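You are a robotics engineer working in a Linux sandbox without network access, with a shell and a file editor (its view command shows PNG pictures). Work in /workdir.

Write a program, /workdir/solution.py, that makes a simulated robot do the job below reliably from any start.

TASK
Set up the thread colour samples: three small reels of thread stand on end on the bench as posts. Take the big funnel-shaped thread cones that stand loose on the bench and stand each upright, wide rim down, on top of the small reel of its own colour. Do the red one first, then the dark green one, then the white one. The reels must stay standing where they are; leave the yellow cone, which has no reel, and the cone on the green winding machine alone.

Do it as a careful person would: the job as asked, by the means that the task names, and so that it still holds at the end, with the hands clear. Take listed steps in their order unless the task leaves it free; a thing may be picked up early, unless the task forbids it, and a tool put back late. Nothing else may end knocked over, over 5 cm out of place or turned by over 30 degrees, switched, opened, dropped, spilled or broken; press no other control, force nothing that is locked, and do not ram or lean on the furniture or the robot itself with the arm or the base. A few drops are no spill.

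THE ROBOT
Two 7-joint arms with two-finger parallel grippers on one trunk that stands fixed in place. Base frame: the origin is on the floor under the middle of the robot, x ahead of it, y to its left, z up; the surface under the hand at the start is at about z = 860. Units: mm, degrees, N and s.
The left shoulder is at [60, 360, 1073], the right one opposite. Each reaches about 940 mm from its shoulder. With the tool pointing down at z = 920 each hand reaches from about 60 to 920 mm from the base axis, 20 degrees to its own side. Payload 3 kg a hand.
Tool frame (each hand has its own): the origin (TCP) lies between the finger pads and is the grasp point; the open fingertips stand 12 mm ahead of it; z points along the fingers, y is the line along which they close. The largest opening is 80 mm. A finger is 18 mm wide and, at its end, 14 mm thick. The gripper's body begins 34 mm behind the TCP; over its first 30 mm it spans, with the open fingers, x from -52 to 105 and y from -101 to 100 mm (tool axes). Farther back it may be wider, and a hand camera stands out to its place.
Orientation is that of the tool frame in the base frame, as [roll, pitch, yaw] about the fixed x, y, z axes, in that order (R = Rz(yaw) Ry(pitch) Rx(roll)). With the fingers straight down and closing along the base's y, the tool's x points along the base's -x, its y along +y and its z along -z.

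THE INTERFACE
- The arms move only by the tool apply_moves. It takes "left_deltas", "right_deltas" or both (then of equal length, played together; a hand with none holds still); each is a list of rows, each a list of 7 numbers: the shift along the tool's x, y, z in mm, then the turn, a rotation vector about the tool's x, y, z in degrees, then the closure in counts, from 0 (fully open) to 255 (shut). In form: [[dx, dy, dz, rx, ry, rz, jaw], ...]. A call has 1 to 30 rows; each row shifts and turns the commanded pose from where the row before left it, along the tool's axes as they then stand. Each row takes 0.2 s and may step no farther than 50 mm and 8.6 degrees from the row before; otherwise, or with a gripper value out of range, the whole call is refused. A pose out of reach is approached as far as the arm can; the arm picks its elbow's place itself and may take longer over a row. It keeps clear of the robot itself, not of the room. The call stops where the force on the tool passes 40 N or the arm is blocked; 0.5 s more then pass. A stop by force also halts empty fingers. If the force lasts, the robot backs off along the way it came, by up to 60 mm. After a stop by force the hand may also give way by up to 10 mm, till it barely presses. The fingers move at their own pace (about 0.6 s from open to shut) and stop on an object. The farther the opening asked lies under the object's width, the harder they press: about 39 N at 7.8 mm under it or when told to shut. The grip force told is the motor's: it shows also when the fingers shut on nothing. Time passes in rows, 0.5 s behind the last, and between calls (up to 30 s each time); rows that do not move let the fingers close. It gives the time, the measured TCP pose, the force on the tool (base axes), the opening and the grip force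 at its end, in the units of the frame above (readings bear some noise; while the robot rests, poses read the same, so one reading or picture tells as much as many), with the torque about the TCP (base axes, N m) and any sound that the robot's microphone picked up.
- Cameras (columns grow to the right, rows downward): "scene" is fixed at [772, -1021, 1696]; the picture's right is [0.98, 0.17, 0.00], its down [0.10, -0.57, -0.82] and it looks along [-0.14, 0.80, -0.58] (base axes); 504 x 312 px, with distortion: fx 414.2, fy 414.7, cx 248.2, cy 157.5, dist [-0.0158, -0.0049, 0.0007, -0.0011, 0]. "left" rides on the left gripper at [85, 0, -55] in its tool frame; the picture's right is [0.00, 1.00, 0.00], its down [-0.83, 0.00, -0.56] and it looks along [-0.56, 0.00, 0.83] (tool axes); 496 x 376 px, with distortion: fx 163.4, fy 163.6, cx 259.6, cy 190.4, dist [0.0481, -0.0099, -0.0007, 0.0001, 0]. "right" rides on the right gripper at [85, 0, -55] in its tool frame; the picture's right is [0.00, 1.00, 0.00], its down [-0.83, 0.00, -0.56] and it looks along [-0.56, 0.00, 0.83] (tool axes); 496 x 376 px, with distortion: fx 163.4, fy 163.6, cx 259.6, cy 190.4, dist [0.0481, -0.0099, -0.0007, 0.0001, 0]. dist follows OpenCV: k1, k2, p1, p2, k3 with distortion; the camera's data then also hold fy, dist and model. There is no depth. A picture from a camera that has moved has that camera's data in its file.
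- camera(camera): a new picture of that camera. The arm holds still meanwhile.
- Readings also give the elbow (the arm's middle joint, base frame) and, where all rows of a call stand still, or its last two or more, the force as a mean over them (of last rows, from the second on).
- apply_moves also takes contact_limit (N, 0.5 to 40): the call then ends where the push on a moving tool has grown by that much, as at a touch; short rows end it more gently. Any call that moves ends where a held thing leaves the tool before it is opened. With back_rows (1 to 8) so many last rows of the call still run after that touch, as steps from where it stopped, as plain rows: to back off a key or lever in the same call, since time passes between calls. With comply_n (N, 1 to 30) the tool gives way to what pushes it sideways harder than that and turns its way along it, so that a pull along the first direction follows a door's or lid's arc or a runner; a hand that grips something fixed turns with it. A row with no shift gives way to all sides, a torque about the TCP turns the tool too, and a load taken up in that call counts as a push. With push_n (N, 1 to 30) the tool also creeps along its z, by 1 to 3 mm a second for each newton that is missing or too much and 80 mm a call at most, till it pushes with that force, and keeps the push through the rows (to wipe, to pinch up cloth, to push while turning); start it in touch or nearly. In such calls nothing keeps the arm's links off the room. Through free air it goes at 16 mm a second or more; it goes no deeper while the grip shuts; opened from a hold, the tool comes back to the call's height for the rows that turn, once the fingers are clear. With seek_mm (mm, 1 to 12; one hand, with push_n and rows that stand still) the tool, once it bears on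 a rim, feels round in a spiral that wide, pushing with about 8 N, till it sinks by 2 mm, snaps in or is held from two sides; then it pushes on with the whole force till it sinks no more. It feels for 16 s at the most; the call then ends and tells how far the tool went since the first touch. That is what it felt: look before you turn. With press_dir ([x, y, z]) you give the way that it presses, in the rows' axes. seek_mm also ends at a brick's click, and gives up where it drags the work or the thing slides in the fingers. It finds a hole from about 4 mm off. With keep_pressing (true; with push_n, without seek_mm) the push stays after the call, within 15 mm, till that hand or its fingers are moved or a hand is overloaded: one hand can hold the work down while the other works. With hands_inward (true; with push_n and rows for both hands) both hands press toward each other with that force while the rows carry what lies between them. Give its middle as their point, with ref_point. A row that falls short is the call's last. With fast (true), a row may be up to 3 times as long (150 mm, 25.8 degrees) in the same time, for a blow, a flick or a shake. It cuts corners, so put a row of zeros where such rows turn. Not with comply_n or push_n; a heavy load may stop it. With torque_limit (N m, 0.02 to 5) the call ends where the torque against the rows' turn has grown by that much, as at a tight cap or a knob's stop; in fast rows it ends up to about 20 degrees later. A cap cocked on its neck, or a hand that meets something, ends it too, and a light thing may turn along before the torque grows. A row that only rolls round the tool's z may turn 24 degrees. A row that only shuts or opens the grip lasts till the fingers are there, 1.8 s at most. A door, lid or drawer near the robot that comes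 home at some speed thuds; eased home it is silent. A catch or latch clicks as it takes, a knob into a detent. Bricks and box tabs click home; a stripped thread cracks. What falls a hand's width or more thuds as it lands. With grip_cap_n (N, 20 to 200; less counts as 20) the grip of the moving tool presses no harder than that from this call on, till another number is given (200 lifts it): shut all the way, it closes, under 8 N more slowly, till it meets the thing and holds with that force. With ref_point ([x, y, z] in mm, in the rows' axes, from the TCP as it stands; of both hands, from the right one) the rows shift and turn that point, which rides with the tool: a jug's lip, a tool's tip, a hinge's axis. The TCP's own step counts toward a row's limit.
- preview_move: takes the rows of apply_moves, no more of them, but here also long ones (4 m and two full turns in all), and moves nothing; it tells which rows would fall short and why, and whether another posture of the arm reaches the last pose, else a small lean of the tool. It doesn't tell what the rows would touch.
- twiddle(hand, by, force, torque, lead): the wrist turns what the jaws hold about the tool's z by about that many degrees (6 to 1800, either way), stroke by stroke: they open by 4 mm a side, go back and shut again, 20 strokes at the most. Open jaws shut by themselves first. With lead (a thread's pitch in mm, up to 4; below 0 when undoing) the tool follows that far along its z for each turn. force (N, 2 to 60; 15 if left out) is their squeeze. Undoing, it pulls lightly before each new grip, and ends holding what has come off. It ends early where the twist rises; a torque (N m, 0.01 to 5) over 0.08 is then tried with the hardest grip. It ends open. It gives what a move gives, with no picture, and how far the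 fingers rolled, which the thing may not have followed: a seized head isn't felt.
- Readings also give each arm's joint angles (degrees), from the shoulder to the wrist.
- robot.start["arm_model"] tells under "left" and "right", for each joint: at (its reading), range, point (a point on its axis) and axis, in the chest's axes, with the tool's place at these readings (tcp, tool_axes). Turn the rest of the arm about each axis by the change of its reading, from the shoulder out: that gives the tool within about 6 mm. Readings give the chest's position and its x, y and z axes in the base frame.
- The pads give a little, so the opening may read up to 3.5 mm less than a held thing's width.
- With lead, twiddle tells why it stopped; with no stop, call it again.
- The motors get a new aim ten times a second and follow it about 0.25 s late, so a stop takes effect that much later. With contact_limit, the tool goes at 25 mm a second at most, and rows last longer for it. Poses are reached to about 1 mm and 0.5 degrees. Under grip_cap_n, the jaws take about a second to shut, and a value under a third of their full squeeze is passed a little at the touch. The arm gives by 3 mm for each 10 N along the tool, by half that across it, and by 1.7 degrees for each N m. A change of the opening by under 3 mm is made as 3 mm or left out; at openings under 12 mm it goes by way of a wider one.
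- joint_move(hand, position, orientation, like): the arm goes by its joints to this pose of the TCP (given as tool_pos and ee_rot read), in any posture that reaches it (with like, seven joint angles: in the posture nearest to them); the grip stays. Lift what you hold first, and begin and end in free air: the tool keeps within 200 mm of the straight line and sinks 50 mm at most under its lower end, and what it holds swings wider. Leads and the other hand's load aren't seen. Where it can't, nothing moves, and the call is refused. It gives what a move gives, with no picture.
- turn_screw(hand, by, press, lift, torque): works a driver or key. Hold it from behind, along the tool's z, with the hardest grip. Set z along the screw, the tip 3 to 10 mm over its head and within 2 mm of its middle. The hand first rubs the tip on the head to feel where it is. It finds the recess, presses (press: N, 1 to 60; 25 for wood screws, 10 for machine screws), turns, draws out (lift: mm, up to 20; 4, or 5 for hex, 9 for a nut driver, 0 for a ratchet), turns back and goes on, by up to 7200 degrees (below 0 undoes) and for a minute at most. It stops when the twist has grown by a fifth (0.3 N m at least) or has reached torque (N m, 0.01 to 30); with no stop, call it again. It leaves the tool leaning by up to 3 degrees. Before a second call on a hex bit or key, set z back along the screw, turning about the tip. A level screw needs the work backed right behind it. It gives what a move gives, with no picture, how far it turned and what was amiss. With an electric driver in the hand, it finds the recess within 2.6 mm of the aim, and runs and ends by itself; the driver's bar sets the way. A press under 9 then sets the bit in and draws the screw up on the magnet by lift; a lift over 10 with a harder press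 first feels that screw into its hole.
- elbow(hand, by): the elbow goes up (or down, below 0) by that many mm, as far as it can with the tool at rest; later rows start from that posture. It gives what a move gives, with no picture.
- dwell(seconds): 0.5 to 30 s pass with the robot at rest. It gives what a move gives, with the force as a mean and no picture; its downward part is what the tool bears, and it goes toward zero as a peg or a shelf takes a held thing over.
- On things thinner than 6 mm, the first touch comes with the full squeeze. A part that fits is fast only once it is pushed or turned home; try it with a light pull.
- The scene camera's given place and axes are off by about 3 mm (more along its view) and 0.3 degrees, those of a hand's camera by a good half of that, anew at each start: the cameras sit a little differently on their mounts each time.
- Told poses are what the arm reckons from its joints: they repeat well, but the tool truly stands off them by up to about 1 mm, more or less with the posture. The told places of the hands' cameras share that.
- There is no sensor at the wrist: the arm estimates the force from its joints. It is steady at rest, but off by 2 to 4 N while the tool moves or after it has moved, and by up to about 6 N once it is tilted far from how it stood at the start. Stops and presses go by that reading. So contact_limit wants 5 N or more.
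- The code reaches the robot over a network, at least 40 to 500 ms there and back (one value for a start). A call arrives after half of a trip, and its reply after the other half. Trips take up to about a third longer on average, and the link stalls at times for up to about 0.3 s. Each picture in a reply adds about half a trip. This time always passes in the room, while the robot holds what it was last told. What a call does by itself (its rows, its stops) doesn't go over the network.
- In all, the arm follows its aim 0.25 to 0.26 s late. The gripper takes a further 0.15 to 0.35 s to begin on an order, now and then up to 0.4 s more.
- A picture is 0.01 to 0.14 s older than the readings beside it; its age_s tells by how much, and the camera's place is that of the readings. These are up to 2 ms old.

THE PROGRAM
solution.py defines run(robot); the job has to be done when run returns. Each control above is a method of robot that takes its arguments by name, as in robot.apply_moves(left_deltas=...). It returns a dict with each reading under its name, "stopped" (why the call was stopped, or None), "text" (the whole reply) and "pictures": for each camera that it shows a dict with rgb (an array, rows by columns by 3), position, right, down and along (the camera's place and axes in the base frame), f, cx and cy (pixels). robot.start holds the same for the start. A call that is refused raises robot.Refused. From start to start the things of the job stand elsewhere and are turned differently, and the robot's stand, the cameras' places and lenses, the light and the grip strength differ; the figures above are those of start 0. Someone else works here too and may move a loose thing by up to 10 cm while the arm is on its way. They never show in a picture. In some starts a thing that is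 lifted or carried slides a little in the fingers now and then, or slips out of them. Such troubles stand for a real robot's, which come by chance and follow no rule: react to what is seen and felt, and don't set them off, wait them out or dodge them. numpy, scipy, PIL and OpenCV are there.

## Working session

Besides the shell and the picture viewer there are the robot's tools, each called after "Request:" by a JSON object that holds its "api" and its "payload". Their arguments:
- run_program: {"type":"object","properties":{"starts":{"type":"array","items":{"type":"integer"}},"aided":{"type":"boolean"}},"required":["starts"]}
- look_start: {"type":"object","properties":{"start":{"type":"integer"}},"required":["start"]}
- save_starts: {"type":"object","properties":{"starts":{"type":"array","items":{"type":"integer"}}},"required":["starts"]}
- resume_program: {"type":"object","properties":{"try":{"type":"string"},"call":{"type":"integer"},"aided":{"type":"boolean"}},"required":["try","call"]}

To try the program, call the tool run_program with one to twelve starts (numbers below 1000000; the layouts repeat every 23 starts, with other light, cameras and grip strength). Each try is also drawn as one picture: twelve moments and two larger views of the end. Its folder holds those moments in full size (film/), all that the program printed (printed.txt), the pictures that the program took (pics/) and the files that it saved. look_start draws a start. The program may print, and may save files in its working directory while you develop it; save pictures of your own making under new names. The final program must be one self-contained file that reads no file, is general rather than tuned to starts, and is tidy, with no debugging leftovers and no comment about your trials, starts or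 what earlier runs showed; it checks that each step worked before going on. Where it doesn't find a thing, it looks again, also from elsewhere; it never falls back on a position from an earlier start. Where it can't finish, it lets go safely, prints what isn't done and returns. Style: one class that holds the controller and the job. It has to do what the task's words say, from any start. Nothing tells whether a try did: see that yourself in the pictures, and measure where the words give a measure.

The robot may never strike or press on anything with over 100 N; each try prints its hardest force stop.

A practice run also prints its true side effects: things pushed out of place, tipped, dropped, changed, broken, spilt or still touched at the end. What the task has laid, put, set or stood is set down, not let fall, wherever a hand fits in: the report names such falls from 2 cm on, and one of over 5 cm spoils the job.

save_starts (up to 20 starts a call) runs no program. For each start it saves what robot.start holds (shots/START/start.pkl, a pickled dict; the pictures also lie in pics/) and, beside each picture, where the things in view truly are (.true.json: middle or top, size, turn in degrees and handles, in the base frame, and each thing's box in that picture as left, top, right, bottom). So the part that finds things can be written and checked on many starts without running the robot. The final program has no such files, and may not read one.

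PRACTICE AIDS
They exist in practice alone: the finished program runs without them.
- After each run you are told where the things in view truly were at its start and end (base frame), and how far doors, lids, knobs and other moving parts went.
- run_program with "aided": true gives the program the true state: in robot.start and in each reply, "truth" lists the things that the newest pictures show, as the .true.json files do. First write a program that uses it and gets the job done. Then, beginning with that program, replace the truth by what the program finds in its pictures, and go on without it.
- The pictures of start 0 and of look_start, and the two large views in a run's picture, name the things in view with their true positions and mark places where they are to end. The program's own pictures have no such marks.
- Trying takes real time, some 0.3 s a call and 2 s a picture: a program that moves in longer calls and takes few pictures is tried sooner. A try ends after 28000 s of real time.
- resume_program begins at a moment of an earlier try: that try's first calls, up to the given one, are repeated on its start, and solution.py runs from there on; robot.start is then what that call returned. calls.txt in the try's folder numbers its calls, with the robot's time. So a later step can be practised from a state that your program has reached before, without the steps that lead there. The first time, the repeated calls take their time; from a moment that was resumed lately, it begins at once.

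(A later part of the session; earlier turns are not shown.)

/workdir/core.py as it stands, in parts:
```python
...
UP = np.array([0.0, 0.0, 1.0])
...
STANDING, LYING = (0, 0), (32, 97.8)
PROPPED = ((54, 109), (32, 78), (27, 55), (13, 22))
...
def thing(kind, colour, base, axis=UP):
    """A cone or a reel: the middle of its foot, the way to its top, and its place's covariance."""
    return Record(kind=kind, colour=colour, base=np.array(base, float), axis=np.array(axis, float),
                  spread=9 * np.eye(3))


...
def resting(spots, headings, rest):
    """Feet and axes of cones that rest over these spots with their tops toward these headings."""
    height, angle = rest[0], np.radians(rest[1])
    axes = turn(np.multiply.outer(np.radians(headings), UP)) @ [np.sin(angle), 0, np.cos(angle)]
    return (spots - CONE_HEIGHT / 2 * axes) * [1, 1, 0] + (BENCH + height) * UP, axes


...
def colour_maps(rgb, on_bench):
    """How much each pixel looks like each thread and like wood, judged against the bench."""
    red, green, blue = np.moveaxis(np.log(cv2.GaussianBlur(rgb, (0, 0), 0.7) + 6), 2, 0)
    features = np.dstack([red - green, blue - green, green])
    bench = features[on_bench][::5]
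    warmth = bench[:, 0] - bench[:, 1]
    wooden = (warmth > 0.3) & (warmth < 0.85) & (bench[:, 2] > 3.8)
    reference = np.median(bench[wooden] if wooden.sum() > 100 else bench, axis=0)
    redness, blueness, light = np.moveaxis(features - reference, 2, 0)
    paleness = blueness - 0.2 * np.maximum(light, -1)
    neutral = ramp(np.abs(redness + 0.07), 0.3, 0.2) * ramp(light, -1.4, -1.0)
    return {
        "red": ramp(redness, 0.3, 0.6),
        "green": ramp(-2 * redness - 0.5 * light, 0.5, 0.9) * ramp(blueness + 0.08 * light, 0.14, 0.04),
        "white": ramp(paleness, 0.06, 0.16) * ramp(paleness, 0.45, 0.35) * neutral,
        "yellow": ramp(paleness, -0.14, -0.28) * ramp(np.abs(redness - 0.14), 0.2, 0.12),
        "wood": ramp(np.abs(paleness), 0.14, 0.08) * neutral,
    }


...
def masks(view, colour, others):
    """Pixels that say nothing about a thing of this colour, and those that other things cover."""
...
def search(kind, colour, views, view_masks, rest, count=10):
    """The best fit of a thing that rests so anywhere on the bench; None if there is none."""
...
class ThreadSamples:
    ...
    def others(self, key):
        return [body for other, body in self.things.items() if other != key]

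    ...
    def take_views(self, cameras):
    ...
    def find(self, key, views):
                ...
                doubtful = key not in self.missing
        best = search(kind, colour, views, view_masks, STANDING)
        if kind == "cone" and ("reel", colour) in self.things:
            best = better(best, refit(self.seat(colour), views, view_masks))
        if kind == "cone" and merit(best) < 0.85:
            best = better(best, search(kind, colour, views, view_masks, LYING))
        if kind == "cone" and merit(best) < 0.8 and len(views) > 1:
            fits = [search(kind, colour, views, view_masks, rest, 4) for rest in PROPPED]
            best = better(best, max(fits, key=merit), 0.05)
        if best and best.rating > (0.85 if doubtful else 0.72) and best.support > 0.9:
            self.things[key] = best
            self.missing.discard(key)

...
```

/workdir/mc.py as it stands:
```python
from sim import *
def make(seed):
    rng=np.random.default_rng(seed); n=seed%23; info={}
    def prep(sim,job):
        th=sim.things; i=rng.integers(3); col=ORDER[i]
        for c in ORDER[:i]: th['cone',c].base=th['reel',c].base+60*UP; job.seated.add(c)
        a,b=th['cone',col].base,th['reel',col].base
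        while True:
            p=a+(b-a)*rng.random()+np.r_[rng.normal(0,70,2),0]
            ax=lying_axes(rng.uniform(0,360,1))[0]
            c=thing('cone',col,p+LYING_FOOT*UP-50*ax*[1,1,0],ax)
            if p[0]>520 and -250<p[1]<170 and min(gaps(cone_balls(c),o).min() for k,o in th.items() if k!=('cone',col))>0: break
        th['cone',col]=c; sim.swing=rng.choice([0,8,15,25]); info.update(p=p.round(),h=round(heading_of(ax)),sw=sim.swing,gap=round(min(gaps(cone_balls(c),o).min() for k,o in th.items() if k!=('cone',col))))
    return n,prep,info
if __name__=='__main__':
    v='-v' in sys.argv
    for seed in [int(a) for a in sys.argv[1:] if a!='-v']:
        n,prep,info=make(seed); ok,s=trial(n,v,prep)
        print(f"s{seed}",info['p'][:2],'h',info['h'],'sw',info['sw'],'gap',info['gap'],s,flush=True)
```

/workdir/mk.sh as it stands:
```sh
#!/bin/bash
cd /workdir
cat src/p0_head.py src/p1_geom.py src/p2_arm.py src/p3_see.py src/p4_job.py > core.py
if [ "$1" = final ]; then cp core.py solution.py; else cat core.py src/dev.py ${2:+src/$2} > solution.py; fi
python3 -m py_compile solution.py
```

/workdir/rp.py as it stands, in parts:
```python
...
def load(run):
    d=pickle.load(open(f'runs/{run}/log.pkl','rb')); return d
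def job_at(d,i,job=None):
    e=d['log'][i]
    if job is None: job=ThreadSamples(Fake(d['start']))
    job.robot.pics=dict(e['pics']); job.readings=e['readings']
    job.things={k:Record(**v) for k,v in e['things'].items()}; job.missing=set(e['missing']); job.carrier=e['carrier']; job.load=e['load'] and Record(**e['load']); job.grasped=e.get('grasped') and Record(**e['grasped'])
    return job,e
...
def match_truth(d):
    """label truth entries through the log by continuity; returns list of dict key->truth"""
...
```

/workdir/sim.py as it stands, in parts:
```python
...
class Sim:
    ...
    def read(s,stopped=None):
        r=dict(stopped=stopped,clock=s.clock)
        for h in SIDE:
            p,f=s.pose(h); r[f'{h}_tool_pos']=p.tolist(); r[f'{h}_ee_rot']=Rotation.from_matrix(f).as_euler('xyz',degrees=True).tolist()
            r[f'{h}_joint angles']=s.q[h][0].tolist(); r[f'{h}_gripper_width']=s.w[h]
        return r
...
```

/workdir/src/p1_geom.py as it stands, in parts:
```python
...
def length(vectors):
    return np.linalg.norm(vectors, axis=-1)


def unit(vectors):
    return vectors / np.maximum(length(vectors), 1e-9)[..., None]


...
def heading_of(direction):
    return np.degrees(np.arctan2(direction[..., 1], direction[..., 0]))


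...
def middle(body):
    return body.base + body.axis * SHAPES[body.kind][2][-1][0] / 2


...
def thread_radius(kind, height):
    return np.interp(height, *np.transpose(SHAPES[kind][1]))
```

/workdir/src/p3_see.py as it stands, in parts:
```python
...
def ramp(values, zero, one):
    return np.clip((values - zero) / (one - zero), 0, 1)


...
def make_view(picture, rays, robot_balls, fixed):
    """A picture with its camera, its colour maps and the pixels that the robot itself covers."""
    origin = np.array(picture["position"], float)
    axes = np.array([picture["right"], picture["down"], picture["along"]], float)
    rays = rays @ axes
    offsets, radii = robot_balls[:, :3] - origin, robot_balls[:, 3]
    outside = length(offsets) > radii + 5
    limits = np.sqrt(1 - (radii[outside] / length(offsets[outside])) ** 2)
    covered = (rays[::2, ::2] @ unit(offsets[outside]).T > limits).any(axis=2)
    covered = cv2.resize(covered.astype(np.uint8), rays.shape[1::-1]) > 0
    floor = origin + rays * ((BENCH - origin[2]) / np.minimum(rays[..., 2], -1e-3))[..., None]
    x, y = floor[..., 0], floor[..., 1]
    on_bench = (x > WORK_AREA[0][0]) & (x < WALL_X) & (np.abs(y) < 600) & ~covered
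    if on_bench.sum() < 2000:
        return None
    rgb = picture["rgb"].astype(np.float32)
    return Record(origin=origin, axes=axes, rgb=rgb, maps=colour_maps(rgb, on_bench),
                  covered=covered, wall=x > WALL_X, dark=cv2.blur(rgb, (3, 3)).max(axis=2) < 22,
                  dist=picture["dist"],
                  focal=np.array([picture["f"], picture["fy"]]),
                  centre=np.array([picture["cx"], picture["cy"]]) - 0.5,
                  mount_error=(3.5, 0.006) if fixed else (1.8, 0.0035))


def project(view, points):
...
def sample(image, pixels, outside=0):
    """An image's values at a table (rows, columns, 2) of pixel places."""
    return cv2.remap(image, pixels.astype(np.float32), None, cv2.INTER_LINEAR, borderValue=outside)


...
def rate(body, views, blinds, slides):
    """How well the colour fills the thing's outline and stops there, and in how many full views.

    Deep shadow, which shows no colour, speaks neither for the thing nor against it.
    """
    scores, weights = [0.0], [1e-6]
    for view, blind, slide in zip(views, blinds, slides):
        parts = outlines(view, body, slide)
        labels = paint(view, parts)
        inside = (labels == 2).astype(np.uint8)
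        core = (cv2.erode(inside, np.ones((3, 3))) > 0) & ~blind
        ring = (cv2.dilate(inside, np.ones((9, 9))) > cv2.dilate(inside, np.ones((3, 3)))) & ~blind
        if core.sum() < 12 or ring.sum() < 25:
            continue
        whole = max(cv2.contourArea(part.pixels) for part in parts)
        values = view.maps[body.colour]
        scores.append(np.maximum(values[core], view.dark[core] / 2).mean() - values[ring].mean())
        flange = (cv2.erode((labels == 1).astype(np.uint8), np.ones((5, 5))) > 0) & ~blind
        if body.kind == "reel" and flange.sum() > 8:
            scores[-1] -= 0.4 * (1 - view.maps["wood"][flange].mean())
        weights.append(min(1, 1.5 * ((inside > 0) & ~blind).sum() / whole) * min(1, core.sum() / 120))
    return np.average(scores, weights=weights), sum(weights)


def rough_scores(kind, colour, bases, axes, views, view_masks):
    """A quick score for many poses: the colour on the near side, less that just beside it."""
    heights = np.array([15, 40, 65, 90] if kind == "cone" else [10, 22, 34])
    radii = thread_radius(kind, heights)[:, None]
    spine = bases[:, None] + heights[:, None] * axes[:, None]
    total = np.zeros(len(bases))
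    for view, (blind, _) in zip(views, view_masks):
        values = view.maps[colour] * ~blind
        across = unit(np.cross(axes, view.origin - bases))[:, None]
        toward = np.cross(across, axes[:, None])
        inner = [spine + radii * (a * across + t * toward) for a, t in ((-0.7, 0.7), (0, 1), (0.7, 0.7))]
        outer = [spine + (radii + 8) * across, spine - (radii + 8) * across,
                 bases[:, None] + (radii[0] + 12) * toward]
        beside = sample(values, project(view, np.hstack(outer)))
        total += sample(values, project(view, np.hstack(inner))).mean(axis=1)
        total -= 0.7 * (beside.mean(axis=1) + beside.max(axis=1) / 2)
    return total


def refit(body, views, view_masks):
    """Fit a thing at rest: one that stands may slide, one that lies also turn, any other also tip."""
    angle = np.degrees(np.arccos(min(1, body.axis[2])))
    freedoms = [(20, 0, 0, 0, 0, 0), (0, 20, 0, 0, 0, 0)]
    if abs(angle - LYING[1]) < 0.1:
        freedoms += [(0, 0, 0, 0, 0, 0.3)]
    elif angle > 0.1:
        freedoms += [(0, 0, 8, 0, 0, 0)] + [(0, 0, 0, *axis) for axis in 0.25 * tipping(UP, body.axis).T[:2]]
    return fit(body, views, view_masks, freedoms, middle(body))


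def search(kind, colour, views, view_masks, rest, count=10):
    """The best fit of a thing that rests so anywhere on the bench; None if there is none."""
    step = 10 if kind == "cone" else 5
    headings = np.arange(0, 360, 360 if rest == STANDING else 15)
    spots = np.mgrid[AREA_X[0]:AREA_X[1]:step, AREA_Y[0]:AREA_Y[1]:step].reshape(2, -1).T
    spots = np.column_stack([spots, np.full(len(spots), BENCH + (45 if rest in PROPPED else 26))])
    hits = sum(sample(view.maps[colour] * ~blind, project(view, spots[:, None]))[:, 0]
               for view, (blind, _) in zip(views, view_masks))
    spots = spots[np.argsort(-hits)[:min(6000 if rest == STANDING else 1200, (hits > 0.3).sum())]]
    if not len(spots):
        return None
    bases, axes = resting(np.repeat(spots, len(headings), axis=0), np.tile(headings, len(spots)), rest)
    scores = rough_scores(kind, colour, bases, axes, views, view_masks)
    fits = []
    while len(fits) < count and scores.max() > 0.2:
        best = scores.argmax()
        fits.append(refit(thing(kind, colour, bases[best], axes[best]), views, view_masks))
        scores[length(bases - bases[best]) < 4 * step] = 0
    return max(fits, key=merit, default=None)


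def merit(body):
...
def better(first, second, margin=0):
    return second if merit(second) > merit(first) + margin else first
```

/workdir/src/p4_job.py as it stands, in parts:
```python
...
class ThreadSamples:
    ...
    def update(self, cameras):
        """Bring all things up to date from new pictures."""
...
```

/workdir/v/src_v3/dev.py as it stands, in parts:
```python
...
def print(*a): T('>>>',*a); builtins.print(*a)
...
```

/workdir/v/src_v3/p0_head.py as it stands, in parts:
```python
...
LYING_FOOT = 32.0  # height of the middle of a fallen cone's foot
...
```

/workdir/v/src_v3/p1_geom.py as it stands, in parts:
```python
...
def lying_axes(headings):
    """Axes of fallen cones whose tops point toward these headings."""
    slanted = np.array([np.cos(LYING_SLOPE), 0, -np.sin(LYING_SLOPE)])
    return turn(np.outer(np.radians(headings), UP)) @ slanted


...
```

View /workdir/v/a.png

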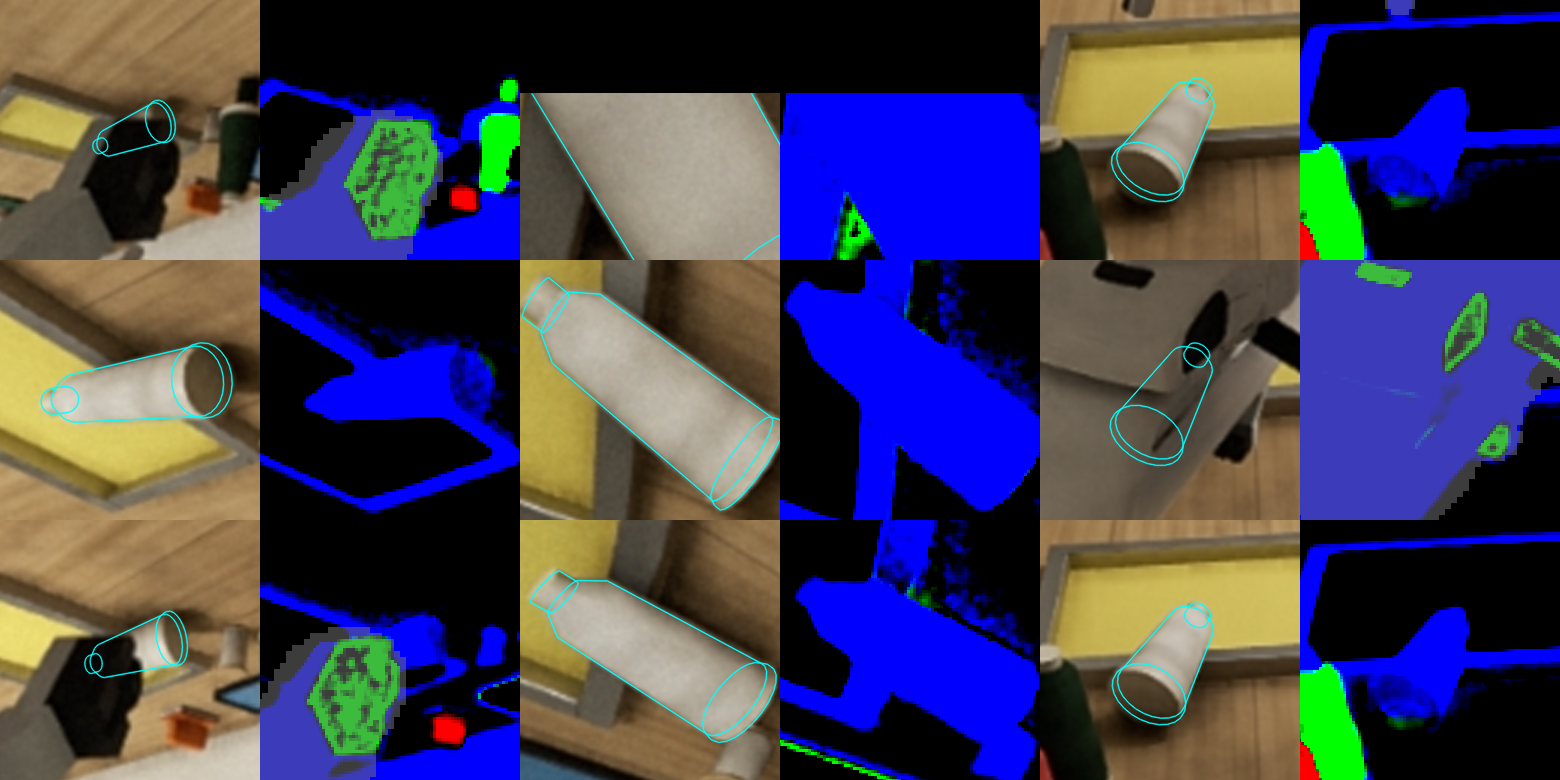

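```bash
cd /workdir && export OMP_NUM_THREADS=1 OPENBLAS_NUM_THREADS=1 && cat > ed.py <<'E'
def sub(f,a,b,n=1):
    s=open(f).read(); assert s.count(a)>=1,(f,a); assert n!=1 or s.count(a)==1,(f,a,s.count(a)); open(f,'w').write(s.replace(a,b))
def between(f,a,b,new):
    s=open(f).read(); i=s.index(a); j=s.index(b,i); open(f,'w').write(s[:i]+new+s[j:])
H,G,A,S,J=['src/'+n for n in('p0_head.py','p1_geom.py','p2_arm.py','p3_see.py','p4_job.py')]
E
python3 - <<'E'
from ed import *
sub(S,'''dark=cv2.blur(rgb, (3, 3)).max(axis=2) < 22,
''','''light=cv2.blur(rgb, (3, 3)).max(axis=2) + 6,
''')
sub(S,'''    Deep shadow, which shows no colour, speaks neither for the thing nor against it.
''','''    Deep shadow shows no colour and counts half; what is much darker than the thing is no part of it.
''')
sub(S,'''        scores.append(np.maximum(values[core], view.dark[core] / 2).mean() - values[ring].mean())''','''        alike = ramp(view.light[ring] / np.median(view.light[core]), 0.55, 0.75)
        scores.append(np.maximum(values[core], (view.light[core] < 28) / 2).mean() - (values[ring] * alike).mean())''')
between(S,'def rough_scores','def refit','''def rough_scores(kind, colour, bases, axes, views, view_masks):
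    """A quick score for many poses: the colour on the near side, less that just beside it."""
    heights = np.array([15, 40, 65, 90] if kind == "cone" else [10, 22, 34])
    radii = thread_radius(kind, heights)[:, None]
    spine = bases[:, None] + heights[:, None] * axes[:, None]
    total = np.zeros(len(bases))
    for view, (blind, _) in zip(views, view_masks):
        values = view.maps[colour] * ~blind
        across = unit(np.cross(axes, view.origin - bases))[:, None]
        toward = np.cross(across, axes[:, None])
        outward = toward * np.sign(((view.origin - bases) * axes).sum(axis=1))[:, None, None]
        inner = [spine + radii * (a * across + t * toward) for a, t in ((-0.7, 0.7), (0, 1), (0.7, 0.7))]
        outer = [spine + (radii + 8) * across, spine - (radii + 8) * across,
                 (bases - 8 * axes)[:, None] + (radii[0] + 8) * outward]
        inner, outer = project(view, np.hstack(inner)), project(view, np.hstack(outer))
        light = sample(view.light, inner).mean(axis=1, keepdims=True) + 1
        beside = sample(values, outer) * ramp(sample(view.light, outer) / light, 0.55, 0.75)
        total += sample(values, inner).mean(axis=1) - 0.7 * (beside.mean(axis=1) + beside.max(axis=1) / 2)
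    return total


''')
sub(S,'''        scores[length(bases - bases[best]) < 4 * step] = 0
    return max(fits, key=merit, default=None)
''','''        scores[length(bases - bases[best]) < 4 * step] = 0
    best = max(fits, key=merit, default=None)
    return best and better(best, refit(best, views, view_masks))
''')
E
./mk.sh; cat > t2.py <<'E'
from rp import *
import time
np.set_printoptions(precision=2,suppress=True)
def fix(job):
    for b in job.things.values():
        if b.spread.shape==(2,2): s=np.zeros((3,3)); s[:2,:2]=b.spread; b.spread=s
d=load('009_start23')
for i in range(21,30):
    job,e=job_at(d,i); fix(job); job.room+=1
    t=time.time(); job.update([c for c,_ in e['pics']])
    b=job.things.get(('cone','white'))
    print(i,job.missing,b and (middle(b)-[771,-309,902],np.degrees(np.arccos(b.axis[2])).round(),heading_of(b.axis).round(),round(b.rating,2),round(b.support,1),np.sqrt(b.spread.diagonal())),round(time.time()-t,1))
E
python3 t2.py; cat ev2.py | head -60
```

```text
21 set() (array([-2.62,  1.3 ,  4.26]), np.float64(79.0), np.float64(-114.0), np.float64(0.89), np.float64(1.9), array([1.39, 1.43, 3.29])) 1.4
22 set() (array([-3.5 ,  1.01,  6.97]), np.float64(78.0), np.float64(-115.0), np.float64(0.87), np.float64(1.9), array([1.4 , 1.45, 3.33])) 1.4
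23 set() (array([-3.68,  4.37,  3.19]), np.float64(93.0), np.float64(-101.0), np.float64(0.94), 3.0, array([2.62, 2.7 , 2.91])) 1.5
24 set() (array([-0.88,  3.31,  0.39]), np.float64(80.0), np.float64(-114.0), np.float64(0.95), 2.0, array([1.49, 2.  , 2.36])) 1.3
25 set() (array([-1.71,  4.02,  0.84]), np.float64(81.0), np.float64(-112.0), np.float64(0.88), 3.0, array([2.93, 1.73, 2.6 ])) 1.6
26 set() (array([-0.77,  5.08,  0.42]), np.float64(71.0), np.float64(-116.0), np.float64(0.9), 2.0, array([1.91, 1.64, 3.14])) 1.5
27 set() (array([ 0.08,  3.44, -2.26]), np.float64(84.0), np.float64(-111.0), np.float64(0.89), 3.0, array([1.75, 2.26, 2.12])) 1.4
28 set() (array([ 0.18,  3.74, -2.91]), np.float64(87.0), np.float64(-110.0), np.float64(0.89), 3.0, array([1.76, 2.29, 2.13])) 1.4
29 set() (array([-8.05,  4.31, 11.29]), np.float64(67.0), np.float64(-122.0), np.float64(0.89), np.float64(2.9), array([2.38, 2.49, 3.05])) 1.3
from rp import *
np.set_printoptions(precision=1,suppress=True,linewidth=200)
RAYS={}
def view_of(s):
    r=dict(s['readings'],arm_model=s['arm_model'],pictures={})
    job=ThreadSamples(Fake(r)); 
    key=(s['run'],s['cam'])
    if key not in RAYS: RAYS[key]=pixel_rays(s['pic'])
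    job.rays={s['cam']:RAYS[key]}; job.robot.pics={s['cam']:s['pic']}
    v=job.take_views([s['cam']])
    return job,(v[0] if v else None)
def bodies_of(s,job):
    B={}
    for k,t in s['truth'].items():
        H=114 if k[0]=='cone' else 60
        axis=UP
        if t['tilt']>10:
            c=[b for b in (s['after'].get(k),s['things'].get(k)) if b and b['axis'][2]<0.9]
            if s['load'] and k==('cone',s['load']['colour']): c=[dict(axis=job.pose(s['carrier'])[1]@s['load']['axis'])]
            if not c: continue
            axis=c[0]['axis']
        B[k]=thing(k[0],k[1],np.array(t['centre'])-axis*H/2,axis)
    if ('cone','yellow') not in B and ('cone','yellow') in s['after']: B['cone','yellow']=Record(**s['after']['cone','yellow'])
    return B
if __name__=='__main__':
    S=pickle.load(open(sys.argv[1],'rb')); res=[]
    for n,s in enumerate(S):
        job,v=view_of(s)
        if v is None: continue
        B=bodies_of(s,job)
        for k,b in B.items():
            if s['load'] and k==('cone',s['load']['colour']): continue
            vm=[masks(v,k[1],[o for kk,o in B.items() if kk!=k])]
            f=refit(b,[v],vm)
            if f.support>=0.5:
                e=(f.base-b.base)[:2]
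                res.append((n,k,f.rating,f.support,e,np.sqrt(e@np.linalg.solve(f.spread+0.3*np.eye(2),e)),length(middle(b)-v.origin),s['cam']))
    pickle.dump(res,open('res.pkl','wb'))
    for k in ThreadSamples.KEYS:
        R=[r for r in res if r[1]==k]; rt=np.array([r[2] for r in R]); z=np.array([r[5] for r in R])
        near=np.array([r[4] for r in R if r[6]<220] or [[0,0]])
        print(k,len(R),'rating pct 0,2,10,50',np.round(np.percentile(rt,[0,2,10,50])*100),'z pct 50,90,99',np.percentile(z,[50,90,99]),'near err mean',near.mean(0),'max',length(near).max().round(1))
    for r in sorted(res,key=lambda r:r[2])[:30]: print(r[0],S[r[0]]['run'],S[r[0]]['i'],r[7],r[1],'%.2f/%.1f'%r[2:4],r[4],'d',int(r[6]))
```

```bash
cd /workdir && export OMP_NUM_THREADS=1 OPENBLAS_NUM_THREADS=1 && cat > reg.py <<'E'
"""replay stored looks; report wrong or missing things, and the best false fits with the true thing blanked"""
from rp import *
import glob
np.set_printoptions(precision=1,suppress=True)
def fix(job):
    for b in job.things.values():
        if b.spread.shape==(2,2): s=np.zeros((3,3)); s[:2,:2]=b.spread; b.spread=s
for run in sys.argv[1:]:
    d=load(run); tr=match_truth(d) if d['log'][0]['truth'] else [{}]*len(d['log']); job=None; bad=[]; fp={}
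    for i,e in enumerate(d['log'][:26]):
        job,e=job_at(d,i,job); fix(job); job.room+=1; before=set(job.missing)
        cams=[c for c,_ in e['pics']]; job.update(cams)
        if job.missing-before or (i==0 and job.missing): bad.append((i,'missing',job.missing))
        for k,b in job.things.items():
            if k in tr[i] and k not in job.missing and length(middle(b)-tr[i][k]['centre'])>7: bad.append((i,k,middle(b)-tr[i][k]['centre']))
        if i%6==0 and not job.carrier and len(cams)==3 or i in(1,6):
            for k in job.KEYS:
                if k not in job.things or k[1]=='yellow' or job.carrier: continue
                views=job.take_views(cams)
                vm=[masks(v,k[1],list(job.things.values())) for v in views]
                for rest in (STANDING,LYING,*(PROPPED if len(cams)>1 else ())) if k[0]=='cone' else (STANDING,):
                    b=search(*k,views,vm,rest,4 if rest in PROPPED else 10)
                    if b and b.support>0.9 and b.rating>0.6: bad.append((i,'FP',k,rest,round(b.rating,2),round(b.support,1),middle(b)))
    print(run,len(d['log']),*bad,sep='\n   ' if bad else ' ',flush=True)
E
(python3 reg.py 009_start{2,5,7,12,13,15} > r1.txt &  python3 reg.py 009_start{18,19,20,21,22,23} > r2.txt; wait); cat r1.txt r2.txt
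```

```text
009_start2
   158
   (0, 'FP', ('cone', 'red'), (32, 97.8), np.float64(0.73), np.float64(1.8), array([1093.1, -494.3,  884.3]))
   (0, 'FP', ('cone', 'red'), (54, 109), np.float64(0.67), np.float64(2.5), array([1092. , -486.5,  892.5]))
   (0, 'FP', ('cone', 'red'), (32, 78), np.float64(0.6), np.float64(2.4), array([1095.4, -479.7,  899. ]))
   (0, 'FP', ('cone', 'red'), (27, 55), np.float64(0.74), np.float64(2.5), array([1074.6, -466.2,  912.4]))
   (6, 'FP', ('cone', 'red'), (32, 97.8), np.float64(0.81), 1.0, array([1103.6, -498. ,  884.3]))
   (6, 'FP', ('cone', 'red'), (54, 109), np.float64(0.88), 1.0, array([1104.7, -482.3,  895.3]))
   (6, 'FP', ('cone', 'red'), (32, 78), np.float64(0.84), 1.0, array([1083. , -473.7,  903.4]))
   (6, 'FP', ('cone', 'red'), (27, 55), np.float64(0.78), 1.0, array([1104.5, -456.6,  917.5]))
   (6, 'FP', ('cone', 'red'), (13, 22), np.float64(0.75), 1.0, array([1110.3, -475.6,  925.2]))
   (6, 'FP', ('reel', 'white'), (0, 0), np.float64(0.6), np.float64(1.4), array([652.1, 259.2, 890. ]))
   (18, 'FP', ('cone', 'red'), (32, 97.8), np.float64(0.81), 1.0, array([1103.4, -498.1,  884.3]))
   (18, 'FP', ('cone', 'red'), (54, 109), np.float64(0.87), 1.0, array([1104.5, -482.3,  895.3]))
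   (18, 'FP', ('cone', 'red'), (32, 78), np.float64(0.84), 1.0, array([1082.8, -473.7,  903.4]))
   (18, 'FP', ('cone', 'red'), (27, 55), np.float64(0.77), 1.0, array([1104.4, -456.6,  917.6]))
   (18, 'FP', ('cone', 'red'), (13, 22), np.float64(0.75), 1.0, array([1110.4, -475.6,  925. ]))
   (24, 'FP', ('cone', 'red'), (32, 97.8), np.float64(0.79), np.float64(1.0), array([1103.5, -496.9,  884.3]))
   (24, 'FP', ('cone', 'red'), (54, 109), np.float64(0.87), 1.0, array([1106.1, -480.6,  895.1]))
   (24, 'FP', ('cone', 'red'), (32, 78), np.float64(0.83), 1.0, array([1083.1, -472.8,  904. ]))
   (24, 'FP', ('cone', 'red'), (27, 55), np.float64(0.78), 1.0, array([1110.4, -452. ,  917.2]))
   (24, 'FP', ('cone', 'red'), (13, 22), np.float64(0.76), 1.0, array([1111. , -476.2,  923.4]))
   (24, 'FP', ('reel', 'white'), (0, 0), np.float64(0.6), np.float64(1.3), array([652.8, 258.8, 890. ]))
009_start5
   17
   (0, 'FP', ('cone', 'red'), (32, 97.8), np.float64(0.74), np.float64(2.6), array([1047.5, -494.6,  884.3]))
   (0, 'FP', ('cone', 'red'), (54, 109), np.float64(0.75), np.float64(2.5), array([1031.3, -486.4,  892.5]))
   (0, 'FP', ('cone', 'red'), (32, 78), np.float64(0.6), 3.0, array([1043.4, -481.2,  895.2]))
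   (0, 'FP', ('cone', 'red'), (27, 55), np.float64(0.67), 3.0, array([1032.4, -462.3,  910.5]))
   (1, 'FP', ('cone', 'red'), (32, 97.8), np.float64(0.81), 1.0, array([1026.6, -476.6,  884.3]))
009_start7
   22
   (0, 'FP', ('cone', 'red'), (32, 97.8), np.float64(0.79), np.float64(1.1), array([1092.5, -442.2,  884.3]))
   (1, 'FP', ('reel', 'red'), (0, 0), np.float64(0.7), np.float64(0.9), array([1113.3, -449.2,  890. ]))
   (6, 'FP', ('reel', 'white'), (0, 0), np.float64(0.66), 1.0, array([924.3, 298.4, 890. ]))
009_start12
   21
   (0, 'FP', ('cone', 'red'), (32, 97.8), np.float64(0.7), np.float64(2.5), array([1046.9, -494.6,  884.3]))
   (0, 'FP', ('cone', 'red'), (54, 109), np.float64(0.69), 3.0, array([1048.5, -476.3,  897.8]))
   (0, 'FP', ('cone', 'red'), (32, 78), np.float64(0.68), np.float64(2.9), array([1019.9, -452. ,  902.5]))
   (0, 'FP', ('cone', 'red'), (27, 55), np.float64(0.69), 3.0, array([1013.2, -470.8,  916.4]))
   (6, 'FP', ('cone', 'red'), (32, 97.8), np.float64(0.66), 1.0, array([1020.1, -469.5,  884.3]))
009_start13
   17
   (0, 'FP', ('cone', 'red'), (32, 97.8), np.float64(0.71), np.float64(2.5), array([1052.1, -498.4,  884.3]))
   (0, 'FP', ('cone', 'red'), (54, 109), np.float64(0.66), np.float64(2.8), array([1046.8, -482.7,  896.6]))
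   (0, 'FP', ('cone', 'red'), (32, 78), np.float64(0.72), np.float64(2.9), array([1023.4, -470.3,  896.2]))
   (0, 'FP', ('cone', 'red'), (27, 55), np.float64(0.66), np.float64(2.8), array([1038. , -468.9,  915.1]))
   (0, 'FP', ('cone', 'red'), (13, 22), np.float64(0.63), 3.0, array([1039.2, -472.4,  921.2]))
   (1, 'FP', ('cone', 'red'), (32, 97.8), np.float64(0.76), 1.0, array([1020.3, -469.6,  884.3]))
009_start15 25
009_start18
   25
   (0, 'FP', ('cone', 'red'), (32, 97.8), np.float64(0.63), np.float64(2.8), array([1083.6, -490.3,  884.3]))
   (0, 'FP', ('cone', 'red'), (54, 109), np.float64(0.81), np.float64(1.1), array([1086.2, -475.1,  897.9]))
   (0, 'FP', ('cone', 'red'), (32, 78), np.float64(0.7), np.float64(2.5), array([1081.8, -463.6,  899.2]))
   (0, 'FP', ('cone', 'red'), (27, 55), np.float64(0.68), np.float64(2.7), array([1087.1, -473.5,  908.3]))
   (12, ('cone', 'white'), array([-4.6,  3. ,  4.7]))
   (12, 'FP', ('cone', 'red'), (32, 97.8), np.float64(0.6), 3.0, array([1077. , -488.2,  884.3]))
   (12, 'FP', ('cone', 'red'), (54, 109), np.float64(0.8), np.float64(1.9), array([1090.9, -496.5,  892.1]))
   (12, 'FP', ('cone', 'red'), (32, 78), np.float64(0.63), 3.0, array([1076.3, -469.5,  896.2]))
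   (12, 'FP', ('cone', 'green'), (27, 55), np.float64(0.61), np.float64(1.1), array([449.2,  13.1, 919.4]))
   (13, ('cone', 'white'), array([-4.6,  3. ,  4.8]))
   (18, 'FP', ('cone', 'red'), (32, 97.8), np.float64(0.89), np.float64(1.3), array([1090.3, -500.3,  884.3]))
   (18, 'FP', ('cone', 'red'), (54, 109), np.float64(0.88), np.float64(1.2), array([1087.7, -478. ,  895.9]))
   (18, 'FP', ('cone', 'red'), (32, 78), np.float64(0.81), np.float64(1.4), array([1075.2, -461.3,  901.3]))
   (18, 'FP', ('cone', 'red'), (27, 55), np.float64(0.77), np.float64(1.6), array([1087.9, -456.2,  918.1]))
   (18, 'FP', ('reel', 'white'), (0, 0), np.float64(0.66), np.float64(1.3), array([ 648.2, -312.6,  890. ]))
   (24, 'FP', ('cone', 'red'), (32, 97.8), np.float64(0.63), np.float64(2.9), array([1084.2, -492.4,  884.3]))
   (24, 'FP', ('cone', 'red'), (32, 78), np.float64(0.69), np.float64(2.6), array([1081.6, -462. ,  900.3]))
   (24, 'FP', ('cone', 'red'), (27, 55), np.float64(0.61), np.float64(2.9), array([1068.4, -470.1,  914.3]))
009_start19
   22
   (0, 'FP', ('cone', 'red'), (32, 97.8), np.float64(0.67), np.float64(1.2), array([1069.9, -468.8,  884.3]))
   (0, 'FP', ('cone', 'red'), (54, 109), np.float64(0.82), np.float64(1.0), array([1077.4, -470.5,  899.1]))
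   (0, 'FP', ('cone', 'red'), (32, 78), np.float64(0.64), np.float64(2.0), array([1073.4, -458.1,  905. ]))
009_start20
   22
   (0, 'FP', ('cone', 'red'), (32, 97.8), np.float64(0.61), 3.0, array([1030. , -490.6,  884.3]))
   (0, 'FP', ('cone', 'red'), (54, 109), np.float64(0.69), np.float64(2.4), array([1023.5, -486. ,  895.4]))
   (0, 'FP', ('cone', 'red'), (32, 78), np.float64(0.61), 3.0, array([1046.3, -482.5,  896.8]))
   (0, 'FP', ('cone', 'red'), (27, 55), np.float64(0.69), 3.0, array([1034.6, -471. ,  910. ]))
   (1, 'FP', ('cone', 'red'), (32, 97.8), np.float64(0.79), 1.0, array([1010.3, -462.9,  884.3]))
009_start21
   17
   (0, 'FP', ('reel', 'white'), (0, 0), np.float64(0.68), np.float64(1.7), array([887.8, 203.7, 890. ]))
009_start22
   17
   (0, 'FP', ('cone', 'red'), (32, 97.8), np.float64(0.76), np.float64(2.1), array([1038.2, -448.4,  884.3]))
   (0, 'FP', ('cone', 'red'), (54, 109), np.float64(0.66), np.float64(2.4), array([1054.6, -428.1,  893.3]))
   (0, 'FP', ('cone', 'red'), (32, 78), np.float64(0.7), np.float64(2.2), array([1026.1, -415.3,  899.8]))
   (0, 'FP', ('cone', 'red'), (27, 55), np.float64(0.61), 3.0, array([1011.3, -417.2,  919.6]))
   (0, 'FP', ('cone', 'green'), (32, 97.8), np.float64(0.64), np.float64(1.0), array([486.1, 297.5, 884.3]))
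009_start23
   79
   (0, 'FP', ('cone', 'red'), (32, 78), np.float64(0.65), 3.0, array([1012.5, -479.6,  897.3]))
   (22, ('cone', 'white'), array([-3.5,  1. ,  7. ]))
   (24, 'FP', ('cone', 'red'), (32, 78), np.float64(0.64), np.float64(3.0), array([1010.6, -479.3,  896.9]))
```

```bash
cd /workdir && export OMP_NUM_THREADS=1 OPENBLAS_NUM_THREADS=1 && python3 - <<'E'
from ed import *
sub(S,'''"red": ramp(redness, 0.3, 0.6),''','''"red": ramp(redness, 0.3, 0.6) * ramp(blueness, -0.25, -0.05),''')
E
./mk.sh; sed -i "s/if k not in job.things or k\[1\]=='yellow' or job.carrier/if k not in job.things or job.carrier/" reg.py
(python3 reg.py 009_start{2,5,7,12,13,15} > r1.txt &  python3 reg.py 009_start{18,19,20,21,22,23} > r2.txt; wait); cat r1.txt r2.txt | sed 's/np.float64//g; s/array//g' | tr -d '\n' | sed 's/009_/\n009_/g'
```

```text
009_start2   158   (6, 'FP', ('reel', 'white'), (0, 0), (0.6), (1.4), ([652.1, 259.2, 890. ]))   (24, 'FP', ('reel', 'white'), (0, 0), (0.6), (1.3), ([652.8, 258.8, 890. ]))
009_start5 17
009_start7   22   (6, 'FP', ('reel', 'white'), (0, 0), (0.66), 1.0, ([924.3, 298.4, 890. ]))
009_start12 21
009_start13 17
009_start15 25
009_start18   25   (12, ('cone', 'white'), ([-4.6,  3. ,  4.7]))   (12, 'FP', ('cone', 'green'), (27, 55), (0.61), (1.1), ([449.2,  13.1, 919.4]))   (13, ('cone', 'white'), ([-4.6,  3. ,  4.8]))   (18, 'FP', ('reel', 'white'), (0, 0), (0.66), (1.3), ([ 648.2, -312.6,  890. ]))
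009_start19 22
009_start20 22
009_start21   17   (0, 'FP', ('reel', 'white'), (0, 0), (0.68), (1.7), ([887.8, 203.7, 890. ]))
009_start22   17   (0, 'FP', ('cone', 'green'), (32, 97.8), (0.64), (1.0), ([486.1, 297.5, 884.3]))
009_start23   79   (22, ('cone', 'white'), ([-3.5,  1. ,  7. ]))
```

```bash
cd /workdir && export OMP_NUM_THREADS=1 OPENBLAS_NUM_THREADS=1 && grep -n -B3 -A3 "LOOK1[1-4]" runs/009_start18/trace.txt | cut -c1-250; cat > t1.py <<'E'
from rp import *
np.set_printoptions(precision=2,suppress=True)
d=load('009_start18'); tr=match_truth(d)
job,e=job_at(d,12); k=('cone','white'); print(tr[12][k], job.things.get(k))
views=job.take_views([c for c,_ in e['pics']])
vm=[masks(v,'white',job.others(k)) for v in views]
for rest in (STANDING,LYING,*PROPPED):
    b=search(*k,views,vm,rest,4); print(rest,middle(b)-tr[12][k]['centre'],np.degrees(np.arccos(b.axis[2])).round(),round(b.rating,2),b.support)
E
python3 t1.py
```

```text
42->>> PLAN 64s white up left [33. 88.  0.  0.] head -16 cpu 0.1
43-    68.0 r rows 16 [558.4, -397.9, 1200.4] [179.9, 15.3, -135.2] q[-16, -17, 7, 121, 16, 68, -59] w79.9 F[0.1, -1.0, -2.1] 
44-    71.3 l rows 12 [794.9, 152.4, 1006.6] [-179.9, 32.9, 164.4] q[-7, 32, 25, 98, -29, 21, 19] w79.6 F[0.8, 1.1, 1.7] 
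45:LOOK11 l 0.2s cr(-0,2,0) 0.99/1.0 cg(-1,-0,0) 0.96/1.0 cy(3,2,0) 0.98/1.0 cw~-0.05/1.0 rr(1,2,0) 1.00/1.0 rg(-2,1,0) 0.99/1.0 rw(-3,2,0) 0.93/1.0 MISSING [('cone', 'white')]
46:LOOK12 l/r/s 0.7s cr(-0,3,0) 0.99/3.0 cg(-1,-0,0) 0.97/3.0 cy(3,2,0) 0.94/3.0 cw~-0.08/3.0 rr(1,2,0) 0.98/1.9 rg(-2,1,0) 0.93/2.1 rw(-3,3,0) 0.94/2.6 MISSING [('cone', 'white')]
47:LOOK13 l/r/s 0.7s cr(-0,3,0) 0.99/3.0 cg(-1,-0,0) 0.97/3.0 cy(3,3,0) 0.94/3.0 cw~-0.03/3.0 rr(1,3,0) 0.98/1.9 rg(-1,1,0) 0.93/2.1 rw(-3,3,0) 0.94/2.6 MISSING [('cone', 'white')]
48-    76.2 l rows  7 [599.6, 165.1, 1168.4] [179.9, 10.5, 164.8] q[-17, -5, 36, 112, 3, 62, 3] w79.6 F[0.9, 1.2, 1.3] 
49-JOINT_MOVE {'hand': 'left', 'position': [600.0, 165.0, 1170.0], 'like': [20.31142071460232, -3.956006023479313, -0.18962295045056102, 111.23065967762393, -1.0136956016928007, 62.77108711703795, 5.507280991288894], 'orientation': [179.9, 10.5, 164.
50-   -> [12.2, -4.2, 7.7, 111.5, -0.5, 62.3, 4.9] None
51-    80.4 r rows  7 [600.5, -165.6, 1169.4] [-179.5, 9.9, -165.2] q[-10, -4, 29, 111, 1, 63, 4] w79.9 F[1.3, 0.3, 1.0] 
52:LOOK14 l/r/s 0.8s cr(0,3,0) 0.99/2.2 cg(-1,0,0) 0.99/3.0 cy(3,3,0) 0.94/2.1 cw(1,3,0) -0.18/3.0 rr(1,3,0) 0.99/1.5 rg(-1,1,0) 0.93/1.5 rw(-3,2,0) 0.97/2.9 
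53->>> PLAN 80s white up right [33. 88.  0.  0.] head 38 cpu 0.1
54-    84.0 l rows  7 [560.2, 400.5, 1199.0] [-179.9, 15.3, 134.8] q[6, -17, -13, 121, 9, 67, -55] w79.6 F[1.4, 0.6, 0.1] 
55-    87.8 r rows 15 [757.7, 190.6, 1005.7] [179.8, 32.7, -142.1] q[25, 61, 27, 48, -30, 42, 11] w79.9 F[1.7, -0.7, -1.1] 
{'name': 'thread cone', 'centre': [757.0, 187.0, 917.0], 'size': [66.0, 63.0, 114.0], 'yaw': -37.0, 'tilt': 0, 'foot_top_z': [860.0, 974.0]} namespace(kind='cone', colour='white', base=array([795.43, 152.43, 860.  ]), axis=array([0., 0., 1.]), spread=array([[2.18, 1.33],
       [1.33, 3.39]]))
(0, 0) [-4.01  3.85  0.  ] 0.0 0.85 3.000001
(32, 97.8) [-12.1  -26.97 -32.74] 98.0 0.64 2.8571156417873613
(54, 109) [  1.94 -32.67 -19.14] 79.0 0.66 3.000001
(32, 78) [  5.97   1.71 -13.53] 76.0 0.67 3.000001
(27, 55) [-2.93 -8.19 -1.84] 65.0 0.65 3.000001
(13, 22) [-4.62  2.99  4.7 ] 0.0 0.93 3.000001
```

```bash
cd /workdir && export OMP_NUM_THREADS=1 OPENBLAS_NUM_THREADS=1 && python3 - <<'E'
from ed import *
sub(J,'best = better(best, max(fits, key=merit), 0.05)','best = better(best, max(fits, key=merit), 0.1)')
sub(J,'(0.85 if doubtful else 0.72)','(0.87 if doubtful else 0.76)')
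sub('mc.py','''            ax=lying_axes(rng.uniform(0,360,1))[0]
            c=thing('cone',col,p+LYING_FOOT*UP-50*ax*[1,1,0],ax)
''','''            c=thing('cone',col,*resting(p,rng.uniform(0,360),LYING)); ax=c.axis
''')
E
./mk.sh; (python3 sim.py $(seq 0 11) > r1.txt & python3 sim.py $(seq 12 22) > r2.txt; wait); cut -c1-170 r1.txt r2.txt
```

```text
0 OK clock 90 cpu 7 jm0 high 3.6 free 31('arm', ('cone', 'white'), 13, 19) r:r33 g:r20 w:r20 [] []
1 OK clock 91 cpu 8 jm0 high 3.6 free 30('arm', ('cone', 'green'), 60, 0) r:l20 g:r20 w:r20 [] []
2 OK clock 120 cpu 11 jm0 high 6.4 free 19('load', ('reel', 'green'), 18) r:r45>via r:l27 g:l27 w:r27 [] []
3 OK clock 90 cpu 7 jm0 high 3.4 free 16('load', ('cone', 'red'), 55) r:l20 g:r20 w:r20 [] []
4 OK clock 93 cpu 7 jm0 high 3.6 free 28('arm', ('cone', 'red'), 49, 14) r:l20 g:r33 w:r20 [] []
5 OK clock 97 cpu 7 jm0 high 7.6 free 13('arm', ('cone', 'white'), 19, 5) r:l20 g:r20 w:r27 [] []
6 OK clock 93 cpu 7 jm0 high 5.8 free 10('load', ('cone', 'green'), 75) r:l20 g:r20 w:r39 [] []
7 OK clock 92 cpu 6 jm0 high 3.6 free 13('load', ('cone', 'red'), 42) r:r20 g:r39 w:r20 [] []
8 OK clock 92 cpu 7 jm0 high 3.4 free 30('arm', ('cone', 'green'), 61, 3) r:l27 g:r27 w:r27 [] []
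9 OK clock 119 cpu 9 jm0 high 5.2 free 11('arm', ('cone', 'green'), 108, 18) r:r20>via r:l50 g:r20 w:r39 [] []
10 OK clock 86 cpu 6 jm0 high 3.0 free 9('arm', ('cone', 'green'), 67, 22) r:r33 g:r20 w:r20 [] []
11 OK clock 88 cpu 6 jm0 high 6.2 free 12('load', ('cone', 'red'), 67) r:l20 g:r20 w:r27 [] []
12 OK clock 100 cpu 7 jm1 high 3.4 free 14('load', ('cone', 'green'), 85) r:l20 g:l20 w:r20 [] []
13 OK clock 94 cpu 7 jm0 high 3.6 free 24('arm', ('cone', 'green'), 76, 14) r:l20 g:l20 w:r12 [] []
14 OK clock 94 cpu 7 jm0 high 6.4 free 13('arm', ('cone', 'green'), 70, 15) r:l20 g:r20 w:l39 [] []
15 OK clock 102 cpu 8 jm1 high 3.4 free 24('load', ('cone', 'green'), 76) r:r20 g:l20 w:r27 [] []
16 OK clock 97 cpu 7 jm2 high 3.6 free 17('load', ('reel', 'white'), 47) r:l39 g:r20 w:r20 [] []
17 OK clock 95 cpu 7 jm1 high 3.4 free 21('arm', ('cone', 'green'), 84, 3) r:l33 g:r20 w:r39 [] []
18 OK clock 98 cpu 7 jm0 high 3.6 free 20('arm', ('cone', 'white'), 21, 22) r:l45 g:r39 w:l33 [] []
19 OK clock 89 cpu 7 jm0 high 3.4 free 32('arm', ('cone', 'green'), 59, 0) r:l20 g:r27 w:r20 [] []
20 OK clock 96 cpu 7 jm1 high 3.4 free 27('arm', ('cone', 'green'), 85, 3) r:l20 g:r27 w:r45 [] []
21 OK clock 90 cpu 6 jm0 high 4.8 free 7('arm', ('cone', 'white'), 19, 22) r:r20 g:r20 w:r12 [] []
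22 OK clock 90 cpu 6 jm0 high 3.6 free 25('arm', ('cone', 'white'), 19, 6) r:l27 g:r33 w:r20 [] []
```

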